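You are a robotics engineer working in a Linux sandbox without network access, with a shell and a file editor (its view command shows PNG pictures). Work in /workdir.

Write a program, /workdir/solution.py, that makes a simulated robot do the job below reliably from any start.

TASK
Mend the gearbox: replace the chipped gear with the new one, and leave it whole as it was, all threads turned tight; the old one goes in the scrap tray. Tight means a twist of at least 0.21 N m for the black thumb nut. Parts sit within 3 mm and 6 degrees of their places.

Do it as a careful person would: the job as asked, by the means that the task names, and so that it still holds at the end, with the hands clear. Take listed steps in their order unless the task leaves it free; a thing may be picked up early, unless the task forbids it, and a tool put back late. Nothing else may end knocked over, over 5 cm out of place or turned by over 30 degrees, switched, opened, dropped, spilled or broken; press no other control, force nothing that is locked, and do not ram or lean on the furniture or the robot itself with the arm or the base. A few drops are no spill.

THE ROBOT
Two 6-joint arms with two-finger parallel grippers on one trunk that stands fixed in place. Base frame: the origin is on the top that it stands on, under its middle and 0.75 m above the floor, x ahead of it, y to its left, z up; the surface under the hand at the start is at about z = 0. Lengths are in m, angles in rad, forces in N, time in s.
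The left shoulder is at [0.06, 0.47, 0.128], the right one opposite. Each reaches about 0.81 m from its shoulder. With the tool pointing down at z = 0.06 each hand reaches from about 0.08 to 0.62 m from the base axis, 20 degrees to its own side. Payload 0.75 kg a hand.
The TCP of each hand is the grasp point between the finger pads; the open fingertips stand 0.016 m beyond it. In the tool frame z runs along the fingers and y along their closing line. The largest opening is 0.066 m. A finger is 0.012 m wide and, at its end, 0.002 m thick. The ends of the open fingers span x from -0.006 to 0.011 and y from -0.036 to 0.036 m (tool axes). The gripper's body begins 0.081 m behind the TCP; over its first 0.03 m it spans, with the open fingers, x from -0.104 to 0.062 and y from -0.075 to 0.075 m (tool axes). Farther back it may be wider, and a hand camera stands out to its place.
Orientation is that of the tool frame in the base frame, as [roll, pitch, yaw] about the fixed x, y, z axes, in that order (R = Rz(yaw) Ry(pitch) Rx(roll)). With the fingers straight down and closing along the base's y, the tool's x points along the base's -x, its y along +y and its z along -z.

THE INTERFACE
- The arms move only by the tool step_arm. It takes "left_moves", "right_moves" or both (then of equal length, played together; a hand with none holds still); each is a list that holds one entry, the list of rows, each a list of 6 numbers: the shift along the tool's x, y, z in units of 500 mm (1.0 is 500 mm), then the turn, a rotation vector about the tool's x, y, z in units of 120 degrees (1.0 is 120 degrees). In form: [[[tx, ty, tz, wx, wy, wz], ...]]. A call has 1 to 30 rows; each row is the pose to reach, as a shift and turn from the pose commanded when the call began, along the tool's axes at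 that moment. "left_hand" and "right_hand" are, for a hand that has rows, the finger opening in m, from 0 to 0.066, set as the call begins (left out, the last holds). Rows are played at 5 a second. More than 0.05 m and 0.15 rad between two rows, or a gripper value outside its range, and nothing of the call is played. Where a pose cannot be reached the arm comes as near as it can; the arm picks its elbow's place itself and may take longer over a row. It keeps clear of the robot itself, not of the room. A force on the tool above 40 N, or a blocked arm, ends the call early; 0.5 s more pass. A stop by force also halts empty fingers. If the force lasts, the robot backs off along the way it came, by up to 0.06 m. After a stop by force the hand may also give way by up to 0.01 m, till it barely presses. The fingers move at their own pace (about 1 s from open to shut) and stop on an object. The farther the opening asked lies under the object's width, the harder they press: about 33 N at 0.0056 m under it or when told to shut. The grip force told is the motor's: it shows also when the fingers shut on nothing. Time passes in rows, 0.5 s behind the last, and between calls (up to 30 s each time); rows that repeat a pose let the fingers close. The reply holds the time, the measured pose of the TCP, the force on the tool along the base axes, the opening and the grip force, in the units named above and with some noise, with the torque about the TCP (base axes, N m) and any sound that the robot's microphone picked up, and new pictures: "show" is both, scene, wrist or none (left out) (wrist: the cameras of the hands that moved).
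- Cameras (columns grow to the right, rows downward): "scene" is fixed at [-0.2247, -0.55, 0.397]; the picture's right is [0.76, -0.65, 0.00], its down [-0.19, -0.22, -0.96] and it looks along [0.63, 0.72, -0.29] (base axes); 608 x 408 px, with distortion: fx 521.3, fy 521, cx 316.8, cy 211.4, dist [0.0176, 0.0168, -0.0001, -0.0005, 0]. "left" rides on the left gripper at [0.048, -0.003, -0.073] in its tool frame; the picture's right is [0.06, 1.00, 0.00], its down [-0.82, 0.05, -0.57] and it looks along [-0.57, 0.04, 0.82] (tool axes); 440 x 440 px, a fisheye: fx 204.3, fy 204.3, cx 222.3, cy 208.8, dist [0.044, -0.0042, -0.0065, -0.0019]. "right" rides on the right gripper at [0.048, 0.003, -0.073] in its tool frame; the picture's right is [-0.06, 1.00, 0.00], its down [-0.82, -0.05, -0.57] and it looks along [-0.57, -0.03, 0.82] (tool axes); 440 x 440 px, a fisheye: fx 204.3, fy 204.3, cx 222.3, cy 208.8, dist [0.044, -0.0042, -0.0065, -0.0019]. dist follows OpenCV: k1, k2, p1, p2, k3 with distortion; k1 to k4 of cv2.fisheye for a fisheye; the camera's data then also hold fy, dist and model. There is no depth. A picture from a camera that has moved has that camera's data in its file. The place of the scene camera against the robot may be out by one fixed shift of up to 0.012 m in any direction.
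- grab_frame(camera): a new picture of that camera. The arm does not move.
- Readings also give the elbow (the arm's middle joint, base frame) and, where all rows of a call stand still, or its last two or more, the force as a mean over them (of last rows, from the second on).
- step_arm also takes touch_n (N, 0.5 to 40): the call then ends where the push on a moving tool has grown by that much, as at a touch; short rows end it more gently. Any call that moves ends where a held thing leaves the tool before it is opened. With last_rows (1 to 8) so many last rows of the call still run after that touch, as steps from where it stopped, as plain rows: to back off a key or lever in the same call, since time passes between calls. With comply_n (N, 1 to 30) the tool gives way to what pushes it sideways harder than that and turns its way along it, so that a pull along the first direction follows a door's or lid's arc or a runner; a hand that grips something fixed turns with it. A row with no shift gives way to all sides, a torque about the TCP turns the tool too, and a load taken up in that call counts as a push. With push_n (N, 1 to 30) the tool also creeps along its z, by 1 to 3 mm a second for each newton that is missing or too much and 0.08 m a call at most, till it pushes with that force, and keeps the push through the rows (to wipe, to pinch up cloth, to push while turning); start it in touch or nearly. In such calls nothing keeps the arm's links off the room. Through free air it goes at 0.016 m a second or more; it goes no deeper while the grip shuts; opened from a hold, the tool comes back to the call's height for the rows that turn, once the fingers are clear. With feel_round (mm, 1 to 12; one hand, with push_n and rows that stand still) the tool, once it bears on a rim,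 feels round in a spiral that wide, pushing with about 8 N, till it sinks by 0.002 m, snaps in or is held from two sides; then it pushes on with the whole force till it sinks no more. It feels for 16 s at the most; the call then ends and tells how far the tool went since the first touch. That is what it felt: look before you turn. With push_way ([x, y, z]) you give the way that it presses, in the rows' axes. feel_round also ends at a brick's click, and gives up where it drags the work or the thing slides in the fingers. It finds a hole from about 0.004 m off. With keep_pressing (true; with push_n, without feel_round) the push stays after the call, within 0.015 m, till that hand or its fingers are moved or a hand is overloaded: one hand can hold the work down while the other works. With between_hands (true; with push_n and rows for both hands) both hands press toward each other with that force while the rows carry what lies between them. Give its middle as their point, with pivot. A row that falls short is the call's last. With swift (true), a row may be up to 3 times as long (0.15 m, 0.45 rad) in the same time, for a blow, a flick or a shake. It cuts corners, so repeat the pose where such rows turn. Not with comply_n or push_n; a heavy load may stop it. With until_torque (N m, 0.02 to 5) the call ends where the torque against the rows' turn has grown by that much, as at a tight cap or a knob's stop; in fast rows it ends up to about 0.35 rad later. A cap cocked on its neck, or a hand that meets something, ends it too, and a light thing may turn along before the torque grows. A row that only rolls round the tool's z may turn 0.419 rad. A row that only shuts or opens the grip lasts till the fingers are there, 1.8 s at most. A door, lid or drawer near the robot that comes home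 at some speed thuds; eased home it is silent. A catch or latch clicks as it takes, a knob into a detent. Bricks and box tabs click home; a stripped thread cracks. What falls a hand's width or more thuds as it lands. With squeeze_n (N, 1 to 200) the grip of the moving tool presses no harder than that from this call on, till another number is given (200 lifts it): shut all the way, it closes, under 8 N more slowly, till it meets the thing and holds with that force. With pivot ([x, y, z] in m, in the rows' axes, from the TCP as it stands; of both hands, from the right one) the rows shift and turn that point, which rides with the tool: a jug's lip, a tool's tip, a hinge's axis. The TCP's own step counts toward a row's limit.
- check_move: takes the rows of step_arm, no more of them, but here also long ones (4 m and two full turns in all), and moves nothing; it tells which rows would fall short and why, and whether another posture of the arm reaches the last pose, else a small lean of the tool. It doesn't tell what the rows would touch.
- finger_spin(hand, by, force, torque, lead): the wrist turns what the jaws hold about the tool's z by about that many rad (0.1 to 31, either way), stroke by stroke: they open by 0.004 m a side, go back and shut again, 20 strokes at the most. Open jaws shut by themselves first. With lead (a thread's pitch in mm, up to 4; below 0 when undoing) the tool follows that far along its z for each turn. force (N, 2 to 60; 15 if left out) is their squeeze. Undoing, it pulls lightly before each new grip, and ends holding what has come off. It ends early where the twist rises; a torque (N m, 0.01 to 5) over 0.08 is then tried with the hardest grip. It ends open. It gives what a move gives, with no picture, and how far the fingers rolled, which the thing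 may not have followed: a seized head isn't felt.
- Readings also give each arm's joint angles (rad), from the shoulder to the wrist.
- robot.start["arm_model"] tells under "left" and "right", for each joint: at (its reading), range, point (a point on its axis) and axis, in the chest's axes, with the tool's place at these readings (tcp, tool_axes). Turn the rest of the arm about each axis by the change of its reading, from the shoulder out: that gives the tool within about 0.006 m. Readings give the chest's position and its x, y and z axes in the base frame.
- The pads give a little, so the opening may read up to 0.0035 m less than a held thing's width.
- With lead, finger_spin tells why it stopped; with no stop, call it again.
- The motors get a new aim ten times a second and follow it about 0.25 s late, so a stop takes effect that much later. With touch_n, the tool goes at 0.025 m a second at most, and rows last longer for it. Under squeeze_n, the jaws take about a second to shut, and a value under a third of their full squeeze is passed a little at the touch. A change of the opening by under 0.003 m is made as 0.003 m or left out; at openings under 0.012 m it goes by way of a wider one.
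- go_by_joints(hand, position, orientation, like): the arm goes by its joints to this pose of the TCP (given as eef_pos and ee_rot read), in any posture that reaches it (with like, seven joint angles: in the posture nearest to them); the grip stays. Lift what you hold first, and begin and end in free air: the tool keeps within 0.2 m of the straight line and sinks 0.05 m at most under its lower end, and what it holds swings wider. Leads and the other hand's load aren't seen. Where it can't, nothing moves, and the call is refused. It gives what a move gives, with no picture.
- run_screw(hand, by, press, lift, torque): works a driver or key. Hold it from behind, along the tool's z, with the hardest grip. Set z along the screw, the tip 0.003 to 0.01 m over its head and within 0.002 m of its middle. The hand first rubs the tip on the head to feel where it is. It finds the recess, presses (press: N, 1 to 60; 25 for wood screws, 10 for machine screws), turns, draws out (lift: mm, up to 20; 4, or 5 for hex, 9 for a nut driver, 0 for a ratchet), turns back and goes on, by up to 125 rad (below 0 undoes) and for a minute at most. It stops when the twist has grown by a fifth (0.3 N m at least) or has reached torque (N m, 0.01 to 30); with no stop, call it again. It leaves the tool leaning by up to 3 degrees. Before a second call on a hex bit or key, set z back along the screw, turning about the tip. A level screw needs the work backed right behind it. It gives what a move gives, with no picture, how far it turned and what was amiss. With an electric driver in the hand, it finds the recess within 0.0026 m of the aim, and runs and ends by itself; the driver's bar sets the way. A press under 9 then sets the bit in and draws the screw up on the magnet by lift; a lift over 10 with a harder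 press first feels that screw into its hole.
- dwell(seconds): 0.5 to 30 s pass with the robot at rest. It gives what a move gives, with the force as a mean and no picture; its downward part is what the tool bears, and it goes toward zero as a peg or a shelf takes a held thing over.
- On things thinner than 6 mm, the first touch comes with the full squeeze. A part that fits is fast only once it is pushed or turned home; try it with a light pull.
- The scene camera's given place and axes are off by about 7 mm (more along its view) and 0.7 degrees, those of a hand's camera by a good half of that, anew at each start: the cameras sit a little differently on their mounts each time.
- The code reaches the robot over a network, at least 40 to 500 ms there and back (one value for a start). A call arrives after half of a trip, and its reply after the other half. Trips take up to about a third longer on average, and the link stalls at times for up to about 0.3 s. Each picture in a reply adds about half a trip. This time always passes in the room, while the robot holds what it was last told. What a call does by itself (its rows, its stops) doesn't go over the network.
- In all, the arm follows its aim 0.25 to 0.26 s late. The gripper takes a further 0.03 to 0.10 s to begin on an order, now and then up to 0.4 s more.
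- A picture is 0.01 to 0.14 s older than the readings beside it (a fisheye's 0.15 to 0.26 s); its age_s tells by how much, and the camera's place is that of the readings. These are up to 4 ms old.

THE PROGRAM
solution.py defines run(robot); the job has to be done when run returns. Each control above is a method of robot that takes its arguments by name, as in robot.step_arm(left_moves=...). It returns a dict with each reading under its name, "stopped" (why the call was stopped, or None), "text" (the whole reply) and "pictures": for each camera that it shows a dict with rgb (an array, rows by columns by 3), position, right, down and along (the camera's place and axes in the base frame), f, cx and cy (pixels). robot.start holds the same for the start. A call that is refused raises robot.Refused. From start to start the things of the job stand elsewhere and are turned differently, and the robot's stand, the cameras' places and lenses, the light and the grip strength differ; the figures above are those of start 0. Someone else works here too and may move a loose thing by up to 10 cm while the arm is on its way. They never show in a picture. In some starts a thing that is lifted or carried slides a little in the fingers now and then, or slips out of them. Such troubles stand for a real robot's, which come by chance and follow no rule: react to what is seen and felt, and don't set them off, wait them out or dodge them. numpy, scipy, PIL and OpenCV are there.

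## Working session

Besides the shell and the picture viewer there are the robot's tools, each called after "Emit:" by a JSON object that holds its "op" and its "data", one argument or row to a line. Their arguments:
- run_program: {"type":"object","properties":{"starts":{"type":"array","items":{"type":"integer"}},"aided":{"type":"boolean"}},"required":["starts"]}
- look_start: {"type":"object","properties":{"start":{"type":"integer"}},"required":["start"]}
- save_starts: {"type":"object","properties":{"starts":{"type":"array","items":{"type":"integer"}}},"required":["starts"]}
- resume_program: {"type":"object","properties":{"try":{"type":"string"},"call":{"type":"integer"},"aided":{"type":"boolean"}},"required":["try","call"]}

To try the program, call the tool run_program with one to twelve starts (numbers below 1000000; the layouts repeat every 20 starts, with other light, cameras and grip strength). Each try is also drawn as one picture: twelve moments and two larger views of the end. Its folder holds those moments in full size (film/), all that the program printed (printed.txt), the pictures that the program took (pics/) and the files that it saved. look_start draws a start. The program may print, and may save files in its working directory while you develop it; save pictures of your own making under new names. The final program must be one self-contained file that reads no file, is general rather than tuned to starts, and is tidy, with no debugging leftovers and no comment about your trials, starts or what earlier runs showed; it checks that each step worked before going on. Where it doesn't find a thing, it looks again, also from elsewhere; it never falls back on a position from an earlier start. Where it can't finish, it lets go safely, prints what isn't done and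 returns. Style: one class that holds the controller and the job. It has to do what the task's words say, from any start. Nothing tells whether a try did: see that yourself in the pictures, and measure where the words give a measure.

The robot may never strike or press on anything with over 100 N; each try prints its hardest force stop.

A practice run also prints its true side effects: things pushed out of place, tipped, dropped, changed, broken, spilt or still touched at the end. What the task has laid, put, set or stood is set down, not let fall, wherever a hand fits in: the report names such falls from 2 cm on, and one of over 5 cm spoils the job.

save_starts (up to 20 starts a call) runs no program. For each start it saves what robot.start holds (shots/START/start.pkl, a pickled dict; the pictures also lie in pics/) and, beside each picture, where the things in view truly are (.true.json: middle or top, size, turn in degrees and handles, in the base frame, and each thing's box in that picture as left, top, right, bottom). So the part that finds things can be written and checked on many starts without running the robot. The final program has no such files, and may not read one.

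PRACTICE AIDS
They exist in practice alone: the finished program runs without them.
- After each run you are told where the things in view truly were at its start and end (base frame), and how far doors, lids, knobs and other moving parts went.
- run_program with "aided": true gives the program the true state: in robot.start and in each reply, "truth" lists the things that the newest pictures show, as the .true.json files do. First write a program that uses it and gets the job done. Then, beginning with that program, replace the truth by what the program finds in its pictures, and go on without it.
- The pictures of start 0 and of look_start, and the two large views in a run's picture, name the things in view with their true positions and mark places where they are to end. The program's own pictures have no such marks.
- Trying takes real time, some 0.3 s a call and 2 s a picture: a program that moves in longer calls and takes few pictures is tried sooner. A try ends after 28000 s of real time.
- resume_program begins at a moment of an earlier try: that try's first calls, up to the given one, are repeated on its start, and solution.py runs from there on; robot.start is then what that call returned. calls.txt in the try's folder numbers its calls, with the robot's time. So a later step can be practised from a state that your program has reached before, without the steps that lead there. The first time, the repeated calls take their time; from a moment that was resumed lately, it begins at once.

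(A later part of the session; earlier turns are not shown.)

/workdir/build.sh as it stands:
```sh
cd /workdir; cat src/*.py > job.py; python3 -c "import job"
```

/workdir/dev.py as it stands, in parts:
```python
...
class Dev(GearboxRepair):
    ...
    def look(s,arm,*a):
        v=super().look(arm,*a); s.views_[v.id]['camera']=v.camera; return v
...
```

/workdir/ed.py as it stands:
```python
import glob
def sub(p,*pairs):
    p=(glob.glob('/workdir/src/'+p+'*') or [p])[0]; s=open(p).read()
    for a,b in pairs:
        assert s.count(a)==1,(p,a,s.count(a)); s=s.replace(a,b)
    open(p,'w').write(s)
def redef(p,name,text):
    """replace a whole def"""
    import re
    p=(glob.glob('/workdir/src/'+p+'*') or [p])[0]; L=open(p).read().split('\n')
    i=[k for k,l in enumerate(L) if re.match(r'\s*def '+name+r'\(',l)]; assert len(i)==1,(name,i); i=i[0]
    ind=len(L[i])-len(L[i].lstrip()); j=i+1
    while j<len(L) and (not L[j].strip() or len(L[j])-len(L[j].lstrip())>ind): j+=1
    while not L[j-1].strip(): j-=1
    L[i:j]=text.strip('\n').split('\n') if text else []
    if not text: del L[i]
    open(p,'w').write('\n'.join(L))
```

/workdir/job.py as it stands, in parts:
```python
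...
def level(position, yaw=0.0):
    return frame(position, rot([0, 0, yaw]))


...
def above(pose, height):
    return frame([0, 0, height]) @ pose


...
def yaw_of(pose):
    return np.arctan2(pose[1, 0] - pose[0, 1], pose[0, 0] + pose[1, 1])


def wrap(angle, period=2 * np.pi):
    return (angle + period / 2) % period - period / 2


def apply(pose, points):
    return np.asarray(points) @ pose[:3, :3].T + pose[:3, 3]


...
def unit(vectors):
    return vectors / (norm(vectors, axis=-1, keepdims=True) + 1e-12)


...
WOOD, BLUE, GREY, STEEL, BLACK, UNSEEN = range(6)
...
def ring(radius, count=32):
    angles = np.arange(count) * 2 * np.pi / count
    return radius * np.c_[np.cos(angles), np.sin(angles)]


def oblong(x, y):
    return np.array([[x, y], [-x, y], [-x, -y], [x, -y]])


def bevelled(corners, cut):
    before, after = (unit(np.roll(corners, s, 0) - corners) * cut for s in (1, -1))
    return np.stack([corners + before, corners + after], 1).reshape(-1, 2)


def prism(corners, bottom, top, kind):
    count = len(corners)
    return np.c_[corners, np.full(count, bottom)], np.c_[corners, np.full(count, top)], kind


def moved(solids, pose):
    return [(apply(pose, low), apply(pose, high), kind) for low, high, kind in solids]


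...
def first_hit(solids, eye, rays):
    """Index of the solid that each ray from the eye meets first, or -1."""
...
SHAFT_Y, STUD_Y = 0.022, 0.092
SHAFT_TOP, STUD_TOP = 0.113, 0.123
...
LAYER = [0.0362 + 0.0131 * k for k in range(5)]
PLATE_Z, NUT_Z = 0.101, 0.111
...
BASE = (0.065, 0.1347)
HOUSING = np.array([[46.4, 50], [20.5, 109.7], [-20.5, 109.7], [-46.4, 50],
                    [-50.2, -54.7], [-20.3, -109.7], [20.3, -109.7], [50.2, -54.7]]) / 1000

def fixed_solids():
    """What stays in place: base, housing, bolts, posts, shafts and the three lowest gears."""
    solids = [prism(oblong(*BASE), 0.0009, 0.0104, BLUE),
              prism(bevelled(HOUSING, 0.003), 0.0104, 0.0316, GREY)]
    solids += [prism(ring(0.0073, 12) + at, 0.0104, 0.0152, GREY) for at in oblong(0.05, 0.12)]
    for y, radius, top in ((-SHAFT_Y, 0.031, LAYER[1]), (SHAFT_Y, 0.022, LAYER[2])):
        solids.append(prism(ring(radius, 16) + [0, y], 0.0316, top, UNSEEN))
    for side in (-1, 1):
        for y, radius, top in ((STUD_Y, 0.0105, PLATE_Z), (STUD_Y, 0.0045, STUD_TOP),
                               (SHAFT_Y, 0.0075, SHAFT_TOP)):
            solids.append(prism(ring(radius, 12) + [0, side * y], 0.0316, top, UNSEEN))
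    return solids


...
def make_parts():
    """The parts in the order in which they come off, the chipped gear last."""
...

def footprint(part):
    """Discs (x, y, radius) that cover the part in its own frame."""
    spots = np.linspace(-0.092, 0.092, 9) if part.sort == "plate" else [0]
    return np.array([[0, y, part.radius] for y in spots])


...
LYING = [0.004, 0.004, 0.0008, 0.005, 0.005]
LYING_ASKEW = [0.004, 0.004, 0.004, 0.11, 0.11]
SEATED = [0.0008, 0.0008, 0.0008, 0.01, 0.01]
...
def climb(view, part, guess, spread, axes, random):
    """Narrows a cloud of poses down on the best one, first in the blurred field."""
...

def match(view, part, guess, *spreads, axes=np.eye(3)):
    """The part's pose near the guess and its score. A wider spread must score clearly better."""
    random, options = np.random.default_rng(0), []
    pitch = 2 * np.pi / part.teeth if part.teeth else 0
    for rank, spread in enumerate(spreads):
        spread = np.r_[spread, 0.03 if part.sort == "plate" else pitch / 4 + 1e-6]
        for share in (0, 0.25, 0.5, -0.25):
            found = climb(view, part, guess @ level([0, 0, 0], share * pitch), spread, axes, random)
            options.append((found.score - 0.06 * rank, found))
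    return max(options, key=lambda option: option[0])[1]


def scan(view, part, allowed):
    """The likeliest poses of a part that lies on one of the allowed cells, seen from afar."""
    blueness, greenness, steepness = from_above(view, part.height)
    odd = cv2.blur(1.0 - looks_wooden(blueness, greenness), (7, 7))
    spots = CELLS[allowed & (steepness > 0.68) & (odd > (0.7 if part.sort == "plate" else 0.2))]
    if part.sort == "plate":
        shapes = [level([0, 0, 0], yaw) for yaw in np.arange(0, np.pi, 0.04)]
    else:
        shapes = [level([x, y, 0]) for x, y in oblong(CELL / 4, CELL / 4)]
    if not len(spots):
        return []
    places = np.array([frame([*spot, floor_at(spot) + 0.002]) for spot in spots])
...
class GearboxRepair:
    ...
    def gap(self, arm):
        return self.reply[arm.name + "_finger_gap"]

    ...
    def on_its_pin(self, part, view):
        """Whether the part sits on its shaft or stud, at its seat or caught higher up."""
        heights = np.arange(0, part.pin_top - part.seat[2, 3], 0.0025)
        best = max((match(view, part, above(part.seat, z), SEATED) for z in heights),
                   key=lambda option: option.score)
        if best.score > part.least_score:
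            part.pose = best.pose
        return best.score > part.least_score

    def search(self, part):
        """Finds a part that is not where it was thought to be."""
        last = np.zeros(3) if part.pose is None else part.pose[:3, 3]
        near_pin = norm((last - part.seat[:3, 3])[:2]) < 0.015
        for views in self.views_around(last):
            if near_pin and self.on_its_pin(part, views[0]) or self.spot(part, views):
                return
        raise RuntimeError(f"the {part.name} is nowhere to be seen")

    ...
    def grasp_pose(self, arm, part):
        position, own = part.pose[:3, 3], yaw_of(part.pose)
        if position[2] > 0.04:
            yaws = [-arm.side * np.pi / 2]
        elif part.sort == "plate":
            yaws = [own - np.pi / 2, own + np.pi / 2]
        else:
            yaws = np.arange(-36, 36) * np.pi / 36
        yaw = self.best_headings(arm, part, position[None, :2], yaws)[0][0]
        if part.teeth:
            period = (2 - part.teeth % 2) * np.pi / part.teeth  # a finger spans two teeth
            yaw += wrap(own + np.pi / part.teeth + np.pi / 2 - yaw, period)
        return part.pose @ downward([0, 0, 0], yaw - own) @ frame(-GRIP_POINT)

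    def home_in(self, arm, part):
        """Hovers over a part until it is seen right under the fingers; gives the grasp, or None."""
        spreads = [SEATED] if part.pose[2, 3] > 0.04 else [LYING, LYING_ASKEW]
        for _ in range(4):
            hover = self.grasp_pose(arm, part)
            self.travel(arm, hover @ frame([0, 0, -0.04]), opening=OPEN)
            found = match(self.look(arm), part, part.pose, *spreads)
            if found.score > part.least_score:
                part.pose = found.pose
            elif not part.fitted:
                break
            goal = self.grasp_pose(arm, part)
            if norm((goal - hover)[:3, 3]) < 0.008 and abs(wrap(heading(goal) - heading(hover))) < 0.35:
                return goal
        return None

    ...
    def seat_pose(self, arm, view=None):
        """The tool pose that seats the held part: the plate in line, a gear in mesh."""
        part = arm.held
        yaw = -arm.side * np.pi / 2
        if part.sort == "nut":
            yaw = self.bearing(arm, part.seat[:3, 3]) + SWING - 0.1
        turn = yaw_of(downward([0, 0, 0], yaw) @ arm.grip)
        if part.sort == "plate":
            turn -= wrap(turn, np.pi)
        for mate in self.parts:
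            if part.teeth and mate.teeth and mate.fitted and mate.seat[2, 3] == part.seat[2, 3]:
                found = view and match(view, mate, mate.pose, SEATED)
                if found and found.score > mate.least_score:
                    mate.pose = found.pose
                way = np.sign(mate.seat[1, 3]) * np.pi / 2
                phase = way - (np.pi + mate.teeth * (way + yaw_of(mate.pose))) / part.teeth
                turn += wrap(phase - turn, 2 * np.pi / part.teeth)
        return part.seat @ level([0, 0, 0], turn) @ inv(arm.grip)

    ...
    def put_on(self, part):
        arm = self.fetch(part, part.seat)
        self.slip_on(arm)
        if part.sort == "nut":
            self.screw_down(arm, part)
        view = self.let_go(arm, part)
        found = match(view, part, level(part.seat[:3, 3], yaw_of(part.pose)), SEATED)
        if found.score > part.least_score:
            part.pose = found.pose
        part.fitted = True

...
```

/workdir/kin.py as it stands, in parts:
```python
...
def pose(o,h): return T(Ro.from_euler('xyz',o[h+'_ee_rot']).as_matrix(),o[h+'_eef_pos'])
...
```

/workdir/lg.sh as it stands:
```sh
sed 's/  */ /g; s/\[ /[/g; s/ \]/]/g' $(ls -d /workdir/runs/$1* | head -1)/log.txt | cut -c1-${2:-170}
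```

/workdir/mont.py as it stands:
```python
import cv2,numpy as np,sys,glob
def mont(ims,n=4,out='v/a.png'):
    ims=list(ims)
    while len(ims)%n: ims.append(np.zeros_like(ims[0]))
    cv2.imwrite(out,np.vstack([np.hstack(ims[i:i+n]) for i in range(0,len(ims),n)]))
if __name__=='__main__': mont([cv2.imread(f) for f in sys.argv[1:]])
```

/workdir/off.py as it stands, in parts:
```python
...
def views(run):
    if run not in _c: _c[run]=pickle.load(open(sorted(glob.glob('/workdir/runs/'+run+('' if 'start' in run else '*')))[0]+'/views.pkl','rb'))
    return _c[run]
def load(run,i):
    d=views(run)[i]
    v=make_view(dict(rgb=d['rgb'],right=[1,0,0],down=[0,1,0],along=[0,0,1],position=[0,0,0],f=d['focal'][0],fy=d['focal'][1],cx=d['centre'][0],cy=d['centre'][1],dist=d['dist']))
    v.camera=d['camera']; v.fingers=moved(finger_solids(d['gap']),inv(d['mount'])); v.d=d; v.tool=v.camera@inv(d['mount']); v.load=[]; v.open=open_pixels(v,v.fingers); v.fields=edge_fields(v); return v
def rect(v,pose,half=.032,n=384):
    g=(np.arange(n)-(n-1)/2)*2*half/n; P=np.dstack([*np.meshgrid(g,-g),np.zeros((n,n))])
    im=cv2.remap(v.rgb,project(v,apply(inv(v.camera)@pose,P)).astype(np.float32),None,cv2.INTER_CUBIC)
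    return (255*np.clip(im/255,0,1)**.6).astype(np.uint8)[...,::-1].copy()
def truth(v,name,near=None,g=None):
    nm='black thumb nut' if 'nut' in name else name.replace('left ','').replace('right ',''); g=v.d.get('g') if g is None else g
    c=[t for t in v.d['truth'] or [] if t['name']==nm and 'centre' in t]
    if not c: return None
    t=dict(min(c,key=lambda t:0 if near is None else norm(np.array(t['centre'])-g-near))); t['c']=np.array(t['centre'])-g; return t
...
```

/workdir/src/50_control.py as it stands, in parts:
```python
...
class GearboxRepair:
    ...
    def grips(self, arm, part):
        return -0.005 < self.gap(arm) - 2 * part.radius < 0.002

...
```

Emit:
{"op": "run_program", "data": {
  "starts": [0,7,3,15],
  "aided": true
}}

```text
start 0: the program ran to its end; ended at 1904 s after 698 calls; force stops 0; side effects: none; picture: runs/013_start0/film.png
truly, at the start (base frame, m): twenty-eight-tooth gear middle [0.34, 0.098, 0.043], turned 96.0 degrees; sixteen-tooth gear middle [0.34, 0.142, 0.043], turned -90.0 degrees; new gear middle [0.405, 0.36, 0.011], turned 18.0 degrees; nineteen-tooth gear middle [0.34, 0.142, 0.056], turned -90.0 degrees; twenty-two-tooth gear middle [0.34, 0.098, 0.069], turned 98.0 degrees; twenty-two-tooth gear middle [0.34, 0.142, 0.069], turned -90.0 degrees; nineteen-tooth gear middle [0.34, 0.098, 0.082], turned 99.0 degrees; hub gear middle [0.34, 0.142, 0.088], turned -90.0 degrees; bronze collar middle [0.34, 0.098, 0.095], turned -90.0 degrees; end plate middle [0.34, 0.12, 0.106], turned -90.0 degrees; black thumb nut middle [0.34, 0.212, 0.118], turned -90.0 degrees; black thumb nut middle [0.34, 0.028, 0.118], turned -90.0 degrees; chipped gear middle [0.34, 0.098, 0.056], turned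 97.0 degrees; scrap tray top [0.326, -0.2, 0.004], turned -76.0 degrees; scrap tray middle [0.326, -0.2, 0.016], turned -76.0 degrees; packing card middle [0.389, 0.421, 0.003], turned -50.0 degrees
truly, at the end (base frame, m): twenty-eight-tooth gear middle [0.34, 0.098, 0.043], turned 97.0 degrees; sixteen-tooth gear middle [0.34, 0.142, 0.043], turned -90.0 degrees; new gear middle [0.405, 0.36, 0.011], turned 18.0 degrees; nineteen-tooth gear middle [0.34, 0.142, 0.056], turned -94.0 degrees; twenty-two-tooth gear middle [0.087, 0.15, 0.007], turned 150.0 degrees; twenty-two-tooth gear middle [0.277, 0.368, 0.007], turned -90.0 degrees; nineteen-tooth gear middle [0.107, 0.078, 0.007], turned -175.0 degrees; hub gear middle [0.135, 0.24, 0.013], turned -56.0 degrees; bronze collar middle [0.335, 0.321, 0.006], turned 0.0 degrees; end plate middle [0.207, 0.216, 0.005], turned -120.0 degrees; black thumb nut middle [0.223, 0.12, 0.008], turned 134.0 degrees; black thumb nut middle [0.212, 0.072, 0.008], turned -151.0 degrees; chipped gear middle [0.34, 0.098, 0.056], turned 101.0 degrees; scrap tray top [0.326, -0.2, 0.004], turned -76.0 degrees; packing card middle [0.389, 0.421, 0.003], turned -50.0 degrees; scrap tray middle [0.326, -0.2, 0.016], turned -76.0 degrees
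Trying again: the fingers missed the chipped gear.
Trying again: the chipped gear is nowhere to be seen.
Trying again: the chipped gear is nowhere to be seen.
Trying again: the chipped gear is nowhere to be seen.
Trying again: the chipped gear is nowhere to be seen.
Stopped: the chipped gear is nowhere to be seen. Not done: scrap the chipped gear, put on the new gear, put on the right twenty-two-tooth gear, put on the left twenty-two-tooth gear, put on the nineteen-tooth gear, put on the hub gear, put on the bronze collar, put on the end plate, put on the right thumb nut, put on the left thumb nut

start 7: the program ran to its end; ended at 1023 s after 452 calls; force stops 0; side effects: none; picture: runs/013_start7/film.png
truly, at the start (base frame, m): twenty-eight-tooth gear middle [0.34, -0.002, 0.043], turned 96.0 degrees; sixteen-tooth gear middle [0.34, 0.042, 0.043], turned -90.0 degrees; new gear middle [0.425, 0.304, 0.013], turned -46.0 degrees; nineteen-tooth gear middle [0.34, 0.042, 0.056], turned -90.0 degrees; twenty-two-tooth gear middle [0.34, -0.002, 0.069], turned 98.0 degrees; twenty-two-tooth gear middle [0.34, 0.042, 0.069], turned -90.0 degrees; nineteen-tooth gear middle [0.34, -0.002, 0.082], turned 99.0 degrees; hub gear middle [0.34, 0.042, 0.088], turned -90.0 degrees; bronze collar middle [0.34, -0.002, 0.095], turned -90.0 degrees; end plate middle [0.34, 0.02, 0.106], turned -90.0 degrees; black thumb nut middle [0.34, 0.112, 0.118], turned -90.0 degrees; black thumb nut middle [0.34, -0.072, 0.118], turned -90.0 degrees; chipped gear middle [0.34, -0.002, 0.056], turned 97.0 degrees; scrap tray top [0.426, -0.235, 0.004], turned -102.0 degrees; scrap tray middle [0.426, -0.235, 0.016], turned -102.0 degrees; packing card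 middle [0.371, 0.291, 0.003], turned -52.0 degrees
truly, at the end (base frame, m): twenty-eight-tooth gear middle [0.34, -0.002, 0.043], turned 96.0 degrees; sixteen-tooth gear middle [0.34, 0.042, 0.043], turned -90.0 degrees; new gear middle [0.425, 0.304, 0.013], turned -46.0 degrees; nineteen-tooth gear middle [0.34, 0.042, 0.056], turned -90.0 degrees; twenty-two-tooth gear middle [0.046, 0.132, 0.007], turned 180.0 degrees; twenty-two-tooth gear middle [0.205, 0.3, 0.007], turned -60.0 degrees; nineteen-tooth gear middle [0.157, 0.229, 0.007], turned 135.0 degrees; hub gear middle [0.118, 0.155, 0.013], turned -57.0 degrees; bronze collar middle [0.11, 0.075, 0.006], turned 2.0 degrees; end plate middle [0.214, 0.172, 0.005], turned -120.0 degrees; black thumb nut middle [0.221, 0.054, 0.008], turned -2.0 degrees; black thumb nut middle [0.223, -0.06, 0.008], turned 45.0 degrees; chipped gear middle [0.339, -0.001, 0.115], turned 99.0 degrees; scrap tray top [0.426, -0.235, 0.004], turned -102.0 degrees; packing card middle [0.371, 0.291, 0.003], turned -52.0 degrees; scrap tray middle [0.426, -0.235, 0.016], turned -102.0 degrees
Trying again: the chipped gear slipped out of the fingers.
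Trying again: the chipped gear is not where it was.
Trying again: the chipped gear is not where it was.
Trying again: the chipped gear is not where it was.
Trying again: the chipped gear is not where it was.
Stopped: the chipped gear is not where it was. Not done: scrap the chipped gear, put on the new gear, put on the right twenty-two-tooth gear, put on the left twenty-two-tooth gear, put on the nineteen-tooth gear, put on the hub gear, put on the bronze collar, put on the end plate, put on the right thumb nut, put on the left thumb nut

start 3: the program ran to its end; ended at 1707 s after 737 calls; force stops 3, the hardest at 47 N; side effects: none; picture: runs/013_start3/film.png
truly, at the start (base frame, m): twenty-eight-tooth gear middle [0.34, 0.098, 0.043], turned 96.0 degrees; new gear middle [0.437, 0.167, 0.007], turned -176.0 degrees; nineteen-tooth gear middle [0.34, 0.142, 0.056], turned -90.0 degrees; twenty-two-tooth gear middle [0.34, 0.098, 0.069], turned 98.0 degrees; twenty-two-tooth gear middle [0.34, 0.142, 0.069], turned -90.0 degrees; nineteen-tooth gear middle [0.34, 0.098, 0.082], turned 99.0 degrees; hub gear middle [0.34, 0.142, 0.088], turned -90.0 degrees; bronze collar middle [0.34, 0.098, 0.095], turned -90.0 degrees; end plate middle [0.34, 0.12, 0.106], turned -90.0 degrees; black thumb nut middle [0.34, 0.212, 0.118], turned -90.0 degrees; black thumb nut middle [0.34, 0.028, 0.118], turned -90.0 degrees; chipped gear middle [0.34, 0.098, 0.056], turned 97.0 degrees; scrap tray top [0.458, -0.18, 0.004], turned -109.0 degrees; leaflet middle [0.588, 0.253, 0.133], turned -89.0 degrees; packing card middle [0.41, 0.38, 0.003], turned -87.0 degrees; scrap tray middle [0.458, -0.18, 0.016], turned -109.0 degrees
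truly, at the end (base frame, m): twenty-eight-tooth gear middle [0.34, 0.098, 0.043], turned 96.0 degrees; sixteen-tooth gear middle [0.34, 0.142, 0.043], turned -90.0 degrees; new gear middle [0.437, 0.167, 0.007], turned -176.0 degrees; nineteen-tooth gear middle [0.34, 0.142, 0.056], turned -90.0 degrees; twenty-two-tooth gear middle [0.292, 0.383, 0.007], turned -120.0 degrees; twenty-two-tooth gear middle [0.22, 0.351, 0.007], turned -60.0 degrees; nineteen-tooth gear middle [0.091, 0.087, 0.007], turned -166.0 degrees; hub gear middle [0.156, 0.121, 0.013], turned 3.0 degrees; bronze collar middle [0.213, 0.063, 0.006], turned -90.0 degrees; end plate middle [0.214, 0.263, 0.005], turned -150.0 degrees; black thumb nut middle [0.222, 0.118, 0.008], turned 135.0 degrees; black thumb nut middle [0.214, 0.169, 0.008], turned -156.0 degrees; chipped gear middle [0.34, 0.098, 0.056], turned 96.0 degrees; scrap tray top [0.458, -0.18, 0.004], turned -109.0 degrees; packing card middle [0.41, 0.38, 0.003], turned -87.0 degrees; scrap tray middle [0.458, -0.18, 0.016], turned -109.0 degrees
Trying again: the fingers missed the chipped gear.
Trying again: the chipped gear is nowhere to be seen.
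Trying again: the chipped gear is nowhere to be seen.
Trying again: the chipped gear is nowhere to be seen.
Trying again: the chipped gear is nowhere to be seen.
Stopped: the fingers do not get down round the chipped gear. Not done: scrap the chipped gear, put on the new gear, put on the right twenty-two-tooth gear, put on the left twenty-two-tooth gear, put on the nineteen-tooth gear, put on the hub gear, put on the bronze collar, put on the end plate, put on the right thumb nut, put on the left thumb nut

start 15: the program ran to its end; ended at 1598 s after 666 calls; force stops 0; side effects: none; picture: runs/013_start15/film.png
truly, at the start (base frame, m): twenty-eight-tooth gear middle [0.34, 0.048, 0.043], turned 96.0 degrees; new gear middle [0.445, 0.213, 0.007], turned 5.0 degrees; twenty-two-tooth gear middle [0.34, 0.048, 0.069], turned 98.0 degrees; hub gear middle [0.34, 0.092, 0.088], turned -90.0 degrees; end plate middle [0.34, 0.07, 0.106], turned -90.0 degrees; black thumb nut middle [0.34, 0.162, 0.118], turned -90.0 degrees; black thumb nut middle [0.34, -0.022, 0.118], turned -90.0 degrees; chipped gear middle [0.34, 0.048, 0.056], turned 97.0 degrees; scrap tray top [0.537, -0.209, 0.004], turned -88.0 degrees; packing card middle [0.41, 0.33, 0.003], turned -87.0 degrees; scrap tray middle [0.537, -0.209, 0.016], turned -88.0 degrees; leaflet middle [0.642, 0.139, 0.133], turned -94.0 degrees
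truly, at the end (base frame, m): twenty-eight-tooth gear middle [0.34, 0.048, 0.043], turned 97.0 degrees; sixteen-tooth gear middle [0.34, 0.092, 0.043], turned -90.0 degrees; new gear middle [0.445, 0.213, 0.007], turned 5.0 degrees; nineteen-tooth gear middle [0.34, 0.092, 0.056], turned -94.0 degrees; twenty-two-tooth gear middle [0.086, 0.149, 0.007], turned 61.0 degrees; twenty-two-tooth gear middle [0.189, 0.286, 0.007], turned -60.0 degrees; nineteen-tooth gear middle [0.11, 0.067, 0.007], turned -164.0 degrees; hub gear middle [0.141, 0.205, 0.013], turned -64.0 degrees; bronze collar middle [0.327, 0.269, 0.006], turned 0.0 degrees; end plate middle [0.213, 0.182, 0.005], turned -120.0 degrees; black thumb nut middle [0.222, 0.073, 0.008], turned 144.0 degrees; black thumb nut middle [0.222, -0.067, 0.008], turned -36.0 degrees; chipped gear middle [0.34, 0.048, 0.056], turned 102.0 degrees; scrap tray top [0.537, -0.209, 0.004], turned -88.0 degrees; packing card middle [0.41, 0.33, 0.003], turned -87.0 degrees; scrap tray middle [0.537, -0.209, 0.016], turned -88.0 degrees
Trying again: the fingers missed the chipped gear.
Trying again: the chipped gear is nowhere to be seen.
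Trying again: the fingers missed the chipped gear.
Trying again: the chipped gear is nowhere to be seen.
Trying again: the chipped gear is nowhere to be seen.
Stopped: the chipped gear is nowhere to be seen. Not done: scrap the chipped gear, put on the new gear, put on the right twenty-two-tooth gear, put on the left twenty-two-tooth gear, put on the nineteen-tooth gear, put on the hub gear, put on the bronze collar, put on the end plate, put on the right thumb nut, put on the left thumb nut
```

```bash
cd /workdir; for s in 0 7 3 15; do echo "== $s"; ./lg.sh 013_start$s 150 | grep -E "MARK|XXX|!!|tighten|Error|File"; done
```

```text
== 0
95 191 === MARK take_off left thumb nut
144 332 === MARK take_off right thumb nut
196 472 === MARK take_off end plate
216 513 === MARK take_off bronze collar
238 559 === MARK take_off hub gear
259 606 === MARK take_off nineteen-tooth gear
282 656 === MARK take_off left twenty-two-tooth gear
303 704 === MARK take_off right twenty-two-tooth gear
323 750 === MARK scrap chipped gear
330 768 XXX scrap: the fingers missed the chipped gear tip [1.7 -23.1 51.] lean [0.2 0.6] yaw -89.7 gap 47.3 32.1 F [0.0, 1.2, 6.3] [0.19, -0.09, -0.0
404 987 XXX recover: the chipped gear is nowhere to be seen tip [35.1 307.6 158.9] lean [-1.1 -0.1] yaw -18.4 gap 66.1 0.1 F [-9.0, 0.7, -4.2] [0.02, 
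477 1218 XXX recover: the chipped gear is nowhere to be seen tip [34.9 305.4 160.] lean [-0.7 0.] yaw -18.4 gap 66.1 0.0 F [-7.9, -0.3, -4.3] [0.05, -
550 1437 XXX recover: the chipped gear is nowhere to be seen tip [35.6 304.5 159.4] lean [-1.1 0.] yaw -18.8 gap 66.1 0.1 F [-8.5, 0.7, -4.6] [0.02, -
623 1662 XXX recover: the chipped gear is nowhere to be seen tip [35.6 307.1 161.3] lean [-0.9 -0.1] yaw -18.5 gap 66.1 0.1 F [-8.3, 0.7, -5.3] [0.05,
696 1886 XXX recover: the chipped gear is nowhere to be seen tip [34.9 306.4 160.4] lean [-1.1 -0.1] yaw -18.4 gap 66.1 0.1 F [-8.6, 1.2, -3.7] [0.06,
698 1904 === MARK end
== 7
95 159 === MARK take_off left thumb nut
149 290 === MARK take_off right thumb nut
218 437 === MARK take_off end plate
245 484 === MARK take_off bronze collar
269 524 === MARK take_off hub gear
290 564 === MARK take_off nineteen-tooth gear
310 601 === MARK take_off left twenty-two-tooth gear
330 640 === MARK take_off right twenty-two-tooth gear
351 680 === MARK scrap chipped gear
365 710 XXX scrap: the chipped gear slipped out of the fingers tip [-0.7 -18.8 142.4] lean [0.4 -0.3] yaw 90.0 gap 46.7 32.9 F [-11.9, -18.9, -9.6] [0
382 772 XXX lower_onto: the chipped gear is not where it was tip [-3.5 -16.6 147.5] lean [1.4 -0.7] yaw 90.8 gap 65.8 0.1 F [-10.0, -18.7, -6.3] [0.19
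399 832 XXX lower_onto: the chipped gear is not where it was tip [-1. -16.1 148.3] lean [1.3 -0.7] yaw 90.1 gap 65.8 0.1 F [-11.4, -18.7, -7.0] [0.22,
416 893 XXX lower_onto: the chipped gear is not where it was tip [-1.8 -16.8 143.6] lean [1.1 -1.] yaw 90.0 gap 65.8 0.0 F [5.4, 8.7, 4.8] [-0.27, 0.0
433 956 XXX lower_onto: the chipped gear is not where it was tip [-1.1 -16.7 146.3] lean [1.2 -0.7] yaw 90.4 gap 65.8 0.1 F [2.7, 6.2, 4.1] [-0.27, 0.
450 1017 XXX lower_onto: the chipped gear is not where it was tip [-3.5 -17.9 146.5] lean [1.3 -0.8] yaw 90.6 gap 65.8 0.0 F [-10.8, -18.4, -7.1] [0.2
452 1023 === MARK end
== 3
98 162 === MARK take_off left thumb nut
148 284 === MARK take_off right thumb nut
202 408 === MARK take_off end plate
222 443 === MARK take_off bronze collar
242 479 === MARK take_off hub gear
263 518 === MARK take_off nineteen-tooth gear
285 560 === MARK take_off left twenty-two-tooth gear
308 603 === MARK take_off right twenty-two-tooth gear
329 644 === MARK scrap chipped gear
337 662 XXX scrap: the fingers missed the chipped gear tip [1.5 -23. 51.] lean [0.2 0.2] yaw -90.2 gap 47.6 33.0 F [4.3, -3.5, 7.7] [0.23, 0.13, -0.05
411 854 XXX recover: the chipped gear is nowhere to be seen tip [26.4 298.6 161.7] lean [-0.9 -0.2] yaw -17.9 gap 65.5 0.1 F [-8.5, 1.0, -4.9] [-0.07,
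484 1059 XXX recover: the chipped gear is nowhere to be seen tip [25.3 299.3 160.7] lean [-0.7 -0.2] yaw -18.3 gap 65.5 0.0 F [-7.7, 0.2, -2.7] [-0.01
557 1256 XXX recover: the chipped gear is nowhere to be seen tip [24.4 299.1 160.7] lean [-0.7 -0.3] yaw -18.0 gap 65.5 0.0 F [-7.5, 0.4, -3.5] [0.02,
630 1452 XXX recover: the chipped gear is nowhere to be seen tip [24.6 299.9 160.1] lean [-0.9 -0.1] yaw -18.0 gap 65.5 0.1 F [-7.6, 0.8, -2.9] [-0.03
 !! 716 step_arm stopped in row 5 (left hand): the force on the tool passed its limit at 47 N (the readings are from after the stop); the commanded po
 !! 723 step_arm stopped in row 5 (left hand): the force on the tool passed its limit at 46 N (the readings are from after the stop); the commanded po
 !! 730 step_arm stopped in row 4 (left hand): the force on the tool passed its limit at 44 N (the readings are from after the stop); the commanded po
735 1700 XXX lower_onto: the fingers do not get down round the chipped gear tip [12.4 -40.7 66.1] lean [9.5 -2.6] yaw -5.4 gap 62.1 0.0 F [-6.1, -7.6,
737 1706 === MARK end
== 15
100 179 === MARK take_off left thumb nut
151 306 === MARK take_off right thumb nut
206 440 === MARK take_off end plate
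228 483 === MARK take_off bronze collar
251 523 === MARK take_off hub gear
275 566 === MARK take_off nineteen-tooth gear
296 607 === MARK take_off left twenty-two-tooth gear
320 651 === MARK take_off right twenty-two-tooth gear
340 692 === MARK scrap chipped gear
349 708 XXX scrap: the fingers missed the chipped gear tip [1.2 -24.2 51.6] lean [-0. 0.3] yaw -90.0 gap 47.4 33.0 F [4.0, -3.5, 10.9] [0.44, 0.0, -0.
423 902 XXX recover: the chipped gear is nowhere to be seen tip [40.1 350.6 160.7] lean [-0.7 -0.4] yaw -19.6 gap 65.9 0.0 F [-7.1, 1.0, -3.1] [0.05, 
444 991 XXX scrap: the fingers missed the chipped gear tip [-0.2 -26.1 43.6] lean [-7.3 -1.1] yaw -88.1 gap 58.8 32.9 F [-4.4, 8.5, 3.0] [-0.19, -0.22
518 1184 XXX recover: the chipped gear is nowhere to be seen tip [41.7 349.6 161.5] lean [-0.8 -0.1] yaw -19.4 gap 65.9 0.0 F [-8.2, 0.7, -4.0] [-0.03
591 1382 XXX recover: the chipped gear is nowhere to be seen tip [40.9 351.7 162.1] lean [-1. -0.1] yaw -19.5 gap 65.9 0.1 F [-8.7, 0.5, -3.4] [0.05, 
664 1580 XXX recover: the chipped gear is nowhere to be seen tip [40.3 351.1 162.4] lean [-0.6 -0.] yaw -19.5 gap 65.9 0.0 F [-7.7, 0.2, -3.5] [0.0, -
666 1598 === MARK end
```

```bash
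cd /workdir; for s in 0 7 3 15; do echo "== $s"; ./lg.sh 013_start$s 170 | sed -n '/MARK scrap/,/XXX/p' | grep -v sight; done; ./lg.sh 013_start0 150 | grep -A6 "XXX scrap"; python3 - <<'E'
from off import *
ims=[]
for st,n in ((0,326),(7,354),(3,332),(15,343)):
    run=f'013_start{st}'; V=views(run); i=[k for k,v in enumerate(V) if v['n']>=n][0]
    for k in (i,i+1):
        v=load(run,k); ims.append(rect(v,level([0,-.01,.062]),.055,300))
mont(ims,4)
E
```

```text
== 0
323 750 === MARK scrap chipped gear
326 760 match 63 chipped gear 0.29 at [0.1 -21.9 48.4] d [0.1 0.1 -0.9] tilt [-0.2 -0.3] yaw -3.7 err [0.1 0. -1.2] tilt 0 yaw 98.0
329 766 lower_onto tip [0.1 -24.4 51.] lean [-0. 0.4] yaw -89.8 gap 66.1 0.0 F [-1.6, 3.6, 1.9] [0.02, 0.09, -0.02]
330 768 XXX scrap: the fingers missed the chipped gear tip [1.7 -23.1 51.] lean [0.2 0.6] yaw -89.7 gap 47.3 32.1 F [0.0, 1.2, 6.3] [0.19, -0.09, -0.01]
== 7
351 680 === MARK scrap chipped gear
358 697 match 64 chipped gear 0.28 at [0.4 -22.2 48.1] d [0.4 -0.2 -1.2] tilt [0. 0.2] yaw -3.4 err [0.4 -0.2 -1.5] tilt 0 yaw 97.0
363 704 lower_onto tip [-0.2 -18.5 50.3] lean [0. -0.1] yaw 89.7 gap 65.8 0.1 F [-2.4, -3.6, 2.0] [0.09, -0.01, 0.02]
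365 710 XXX scrap: the chipped gear slipped out of the fingers tip [-0.7 -18.8 142.4] lean [0.4 -0.3] yaw 90.0 gap 46.7 32.9 F [-11.9, -18.9, -9.6] [0.2, -0.13, 0.01]
== 3
329 644 === MARK scrap chipped gear
333 656 match 64 chipped gear 0.32 at [-0.4 -21.3 48.5] d [-0.4 0.7 -0.8] tilt [-0.1 -0.1] yaw 11.6 err [-0.4 0.7 -1.1] tilt 0 yaw 98.0
336 661 lower_onto tip [0.5 -24.3 52.1] lean [-0.1 0.] yaw -90.2 gap 66.0 0.0 F [0.3, 1.9, 2.1] [-0.03, -0.01, 0.03]
337 662 XXX scrap: the fingers missed the chipped gear tip [1.5 -23. 51.] lean [0.2 0.2] yaw -90.2 gap 47.6 33.0 F [4.3, -3.5, 7.7] [0.23, 0.13, -0.05]
== 15
340 692 === MARK scrap chipped gear
343 700 match 64 chipped gear 0.33 at [-0.4 -22. 48.5] d [-0.4 0. -0.8] tilt [-0.1 -0.3] yaw -3.4 err [-0.4 -0. -1.1] tilt 0 yaw 98.0
348 707 lower_onto tip [-0.3 -24.8 52.1] lean [-0.3 0.2] yaw -90.2 gap 65.9 0.1 F [-0.3, 2.3, 3.6] [0.27, 0.12, -0.02]
349 708 XXX scrap: the fingers missed the chipped gear tip [1.2 -24.2 51.6] lean [-0. 0.3] yaw -90.0 gap 47.4 33.0 F [4.0, -3.5, 10.9] [0.44, 0.0, -0.09]
330 768 XXX scrap: the fingers missed the chipped gear tip [1.7 -23.1 51.] lean [0.2 0.6] yaw -89.7 gap 47.3 32.1 F [0.0, 1.2, 6.3] [0.19, -0.09, -0.0
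335 779 sight 64 left 0.96 400 [-0.4 -0.7 -0.5]
335 779 match 64 chipped gear 0.23 at [-0.4 -21.4 51.2] d [-0.4 0.6 -0.6] tilt [-0. -0.1] yaw -0.2 err [-0.4 0.6 1.6] tilt 0 yaw 101.0
335 779 match 64 chipped gear 0.22 at [-0.7 -20.9 53.4] d [-0.7 1.1 -0.9] tilt [0. -0.1] yaw -0.3 err [-0.7 1.1 3.8] tilt 0 yaw 101.0
335 779 match 64 chipped gear 0.19 at [-0.8 -20.9 56.] d [-0.8 1.1 -0.8] tilt [-0.2 -0.1] yaw -0.8 err [-0.8 1.1 6.4] tilt 0 yaw 101.0
335 779 match 64 chipped gear 0.17 at [-1.1 -20.7 58.4] d [-1.1 1.3 -0.9] tilt [0. -0.] yaw -0.8 err [-1.1 1.3 8.8] tilt 0 yaw 101.0
335 779 match 64 chipped gear 0.15 at [-1. -20.9 61.5] d [-1. 1.1 -0.3] tilt [0.1 0.1] yaw 0.2 err [-1. 1.1 11.9] tilt 0 yaw 101.0
```

View /workdir/v/a.png

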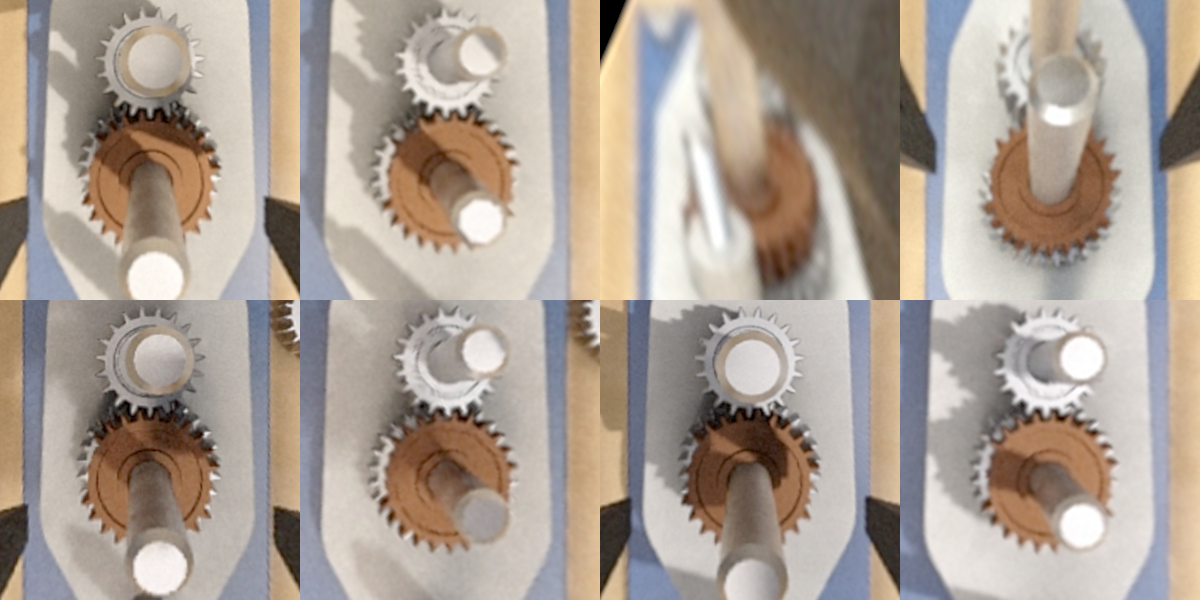

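```bash
cd /workdir; python3 - <<'E'
from ed import *
redef('30','fixed_solids','''
def pins(bottom, margin=0.0):
    """The posts, studs and shafts from a height upward."""
    sizes = ((STUD_Y, 0.0105, PLATE_Z), (STUD_Y, 0.0045, STUD_TOP), (SHAFT_Y, 0.0075, SHAFT_TOP))
    return [prism(ring(radius + margin, 12) + [0, side * y], bottom, top, UNSEEN)
            for side in (-1, 1) for y, radius, top in sizes if top > bottom]


def fixed_solids():
    """What stays in place: base, housing, bolts, pins and the three lowest gears."""
    solids = [prism(oblong(*BASE), 0.0009, 0.0104, BLUE),
              prism(bevelled(HOUSING, 0.003), 0.0104, 0.0316, GREY)]
    solids += [prism(ring(0.0073, 12) + at, 0.0104, 0.0152, GREY) for at in oblong(0.05, 0.12)]
    for y, radius, top in ((-SHAFT_Y, 0.031, LAYER[1]), (SHAFT_Y, 0.022, LAYER[2])):
        solids.append(prism(ring(radius, 16) + [0, y], 0.0316, top, UNSEEN))
    return solids + pins(0.0316)
''')
redef('30','match','''
def match(view, part, guess, *spreads, axes=np.eye(3)):
    """The part's pose near the guess and its score. A wider spread must score clearly better."""
    random, options = np.random.default_rng(0), []
    pitch = 2 * np.pi / part.teeth if part.teeth else 0
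    for rank, spread in enumerate(spreads):
        spread = np.r_[spread, 0.03 if part.sort == "plate" else pitch / 4 + 1e-6]
        for share in (0, 0.25, 0.5, -0.25):
            found = climb(view, part, guess @ level([0, 0, 0], share * pitch), spread, axes, random)
            options.append((found.score - 0.06 * rank, found))
    return max(options, key=lambda option: option[0])[1]


def match_on_pin(view, part, guess):
    """The same for a part on the gearbox, without the edges that pins or the hand's load hide."""
    eye = view.camera[:3, 3]
    screens = pins(guess[2, 3] + part.height + 0.001, 0.002) + moved(view.load, view.camera)
    shown = first_hit(screens, eye, unit(apply(guess, part.marks[:, :3]) - eye)) < 0
    if shown.mean() < 0.2:
        return Record(pose=guess, score=0.0)
    marks = part.marks[shown]
    return match(view, Record(**{**vars(part), "marks": marks, "far_marks": marks}), guess, SEATED)
''')
sub('50',("return -0.005 < self.gap(arm) - 2 * part.radius < 0.002","return -0.002 < 2 * part.radius - self.gap(arm) < (0.012 if part.teeth else 0.005)"))
sub('65',("match(view, part, above(part.seat, z), SEATED)","match_on_pin(view, part, above(part.seat, z))"))
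sub('70',("""        spreads = [SEATED] if part.pose[2, 3] > 0.04 else [LYING, LYING_ASKEW]
""",""),("""            found = match(self.look(arm), part, part.pose, *spreads)
""","""            if over_pin(part):
                found = match_on_pin(self.look(arm), part, part.pose)
            else:
                found = match(self.look(arm), part, part.pose, LYING, LYING_ASKEW)
"""),("match(view, mate, mate.pose, SEATED)","match_on_pin(view, mate, mate.pose)"),("if position[2] > 0.04:","if over_pin(part):"))
sub('80',("match(view, part, level(part.seat[:3, 3], yaw_of(part.pose)), SEATED)","match_on_pin(view, part, level(part.seat[:3, 3], yaw_of(part.pose)))"))
sub('30',('''def footprint(part):''','''def over_pin(part, within=0.006):
    return part.pose is not None and norm((part.pose - part.seat)[:2, 3]) < within


def footprint(part):'''))
sub('65',("near_pin = norm((last - part.seat[:3, 3])[:2]) < 0.015","near_pin = over_pin(part, 0.015)"))
E
./build.sh; cat > a15.py <<'E'
from off import *
P=make_parts()
for st in (0,7,3,15):
    run=f'013_start{st}'; L=[l.split() for l in open(f'runs/{run}/log.txt')]
    for k,l in enumerate(L):
        if 'MARK' in l and l[4]!='end':
            p=[p for p in P if p.name==' '.join(l[5:])][0]; m=[x for x in L[k:] if x[2]=='match'][0]; v=load(run,int(m[3]))
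            f=match_on_pin(v,p,p.seat); t=truth(v,p.name,p.seat[:3,3]); o=''
            if p.teeth: o='phase %.1f'%wrap(np.degrees(yaw_of(f.pose))-t['yaw'],360/p.teeth)
            # absent: view for the next part on that pin
            nx=[q for q in P[[q.name for q in P].index(p.name)+1:]][:1]; ab=''
            if nx:
                k2=[i for i,x in enumerate(L) if 'MARK' in x and ' '.join(x[5:])==nx[0].name][0]; v2=load(run,int([x for x in L[k2:] if x[2]=='match'][0][3]))
                ab='absent %.2f'%max(match_on_pin(v2,p,above(p.seat,z)).score for z in (0,.005,.012))
            print(st,p.name[:14],'old',m[m.index('at')-1],'new %.2f'%f.score,(f.pose-p.seat)[:3,3]*1e3,o,'| +4mm %.2f'%match_on_pin(v,p,above(p.seat,.005)).score,ab)
E
python3 a15.py
```

```text
0 left thumb nut old 0.72 new 0.72 [ 0.3 -0.1 -0.1]  | +4mm 0.66 absent 0.00
0 right thumb nu old 0.70 new 0.70 [ 0.4 -0.2  0.5]  | +4mm 0.69 absent 0.22
0 end plate old 0.71 new 0.81 [ 0.2 -0.6 -0.8]  | +4mm 0.66 absent 0.34
0 bronze collar old 0.58 new 0.76 [0.1 0.5 0.2]  | +4mm 0.75 absent 0.34
0 hub gear old 0.61 new 0.64 [-0.1 -0.3 -0.2] phase -0.0 | +4mm 0.51 absent 0.19
0 nineteen-tooth old 0.49 new 0.63 [ 0.2  0.2 -0.3] phase 0.4 | +4mm 0.51 absent 0.17
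0 left twenty-tw old 0.59 new 0.71 [-0.3  0.1  0.1] phase -0.1 | +4mm 0.65 absent 0.06
0 right twenty-t old 0.53 new 0.66 [ 0.2 -0.1  0.2] phase -0.0 | +4mm 0.56 absent 0.10
0 chipped gear old 0.29 new 0.36 [ 0.  -0.1 -1.1] phase -1.1 | +4mm 0.19 
7 left thumb nut old 0.73 new 0.73 [ 0.2  0.1 -0.2]  | +4mm 0.69 absent 0.00
7 right thumb nu old 0.67 new 0.67 [0.2 0.1 0.4]  | +4mm 0.67 absent 0.14
7 end plate old 0.67 new 0.78 [ 0.6 -0.9 -1.6]  | +4mm 0.64 absent 0.32
7 bronze collar old 0.55 new 0.72 [0.7 0.4 0.5]  | +4mm 0.71 absent 0.25
7 hub gear old 0.53 new 0.54 [-0.  -0.1 -0.1] phase 0.1 | +4mm 0.44 absent 0.18
7 nineteen-tooth old 0.49 new 0.62 [-0.2 -0.1  0.2] phase 0.6 | +4mm 0.53 absent 0.18
7 left twenty-tw old 0.57 new 0.69 [-0.4 -0.3 -0. ] phase -0.2 | +4mm 0.57 absent 0.06
7 right twenty-t old 0.55 new 0.75 [-0.1 -0.3  0.2] phase 0.2 | +4mm 0.64 absent 0.05
7 chipped gear old 0.28 new 0.28 [ 0.4 -0.7 -1.2] phase 0.4 | +4mm 0.10 
3 left thumb nut old 0.70 new 0.70 [-0.3 -0.5 -0.8]  | +4mm 0.65 absent 0.00
3 right thumb nu old 0.67 new 0.67 [ 0.4 -0.9 -0.6]  | +4mm 0.64 absent 0.16
3 end plate old 0.73 new 0.80 [ 0.6 -0.5 -1.3]  | +4mm 0.65 absent 0.30
3 bronze collar old 0.55 new 0.73 [0.  1.7 0.5]  | +4mm 0.68 absent 0.30
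3 hub gear old 0.65 new 0.69 [ 0.  -0.1 -0.2] phase 0.1 | +4mm 0.56 absent 0.20
3 nineteen-tooth old 0.54 new 0.74 [0.3 0.2 0.2] phase 0.7 | +4mm 0.65 absent 0.14
3 left twenty-tw old 0.64 new 0.75 [-0.1  0.1  0.3] phase -0.0 | +4mm 0.69 absent 0.08
3 right twenty-t old 0.61 new 0.77 [0.1 0.2 0.1] phase 0.1 | +4mm 0.69 absent 0.11
3 chipped gear old 0.32 new 0.38 [-0.4  0.6 -0.9] phase 0.1 | +4mm 0.22 
15 left thumb nut old 0.73 new 0.73 [ 0.3 -0.1 -0. ]  | +4mm 0.69 absent 0.00
15 right thumb nu old 0.71 new 0.71 [-0.1  0.4 -0.2]  | +4mm 0.67 absent 0.06
15 end plate old 0.64 new 0.73 [ 0.4  0.1 -1. ]  | +4mm 0.63 absent 0.31
15 bronze collar old 0.60 new 0.82 [0.1 0.4 0.3]  | +4mm 0.82 absent 0.31
15 hub gear old 0.55 new 0.59 [ 0.2 -0.  -0.4] phase -0.1 | +4mm 0.48 absent 0.19
15 nineteen-tooth old 0.40 new 0.57 [ 0.  -0.4 -0.4] phase 0.7 | +4mm 0.44 absent 0.19
15 left twenty-tw old 0.50 new 0.61 [-0.3 -0.4  0.2] phase -0.2 | +4mm 0.51 absent 0.06
15 right twenty-t old 0.47 new 0.61 [-0.  -0.2 -0.4] phase 0.1 | +4mm 0.46 absent 0.09
15 chipped gear old 0.33 new 0.43 [-0.4  0.1 -1.1] phase -0.8 | +4mm 0.22 
```

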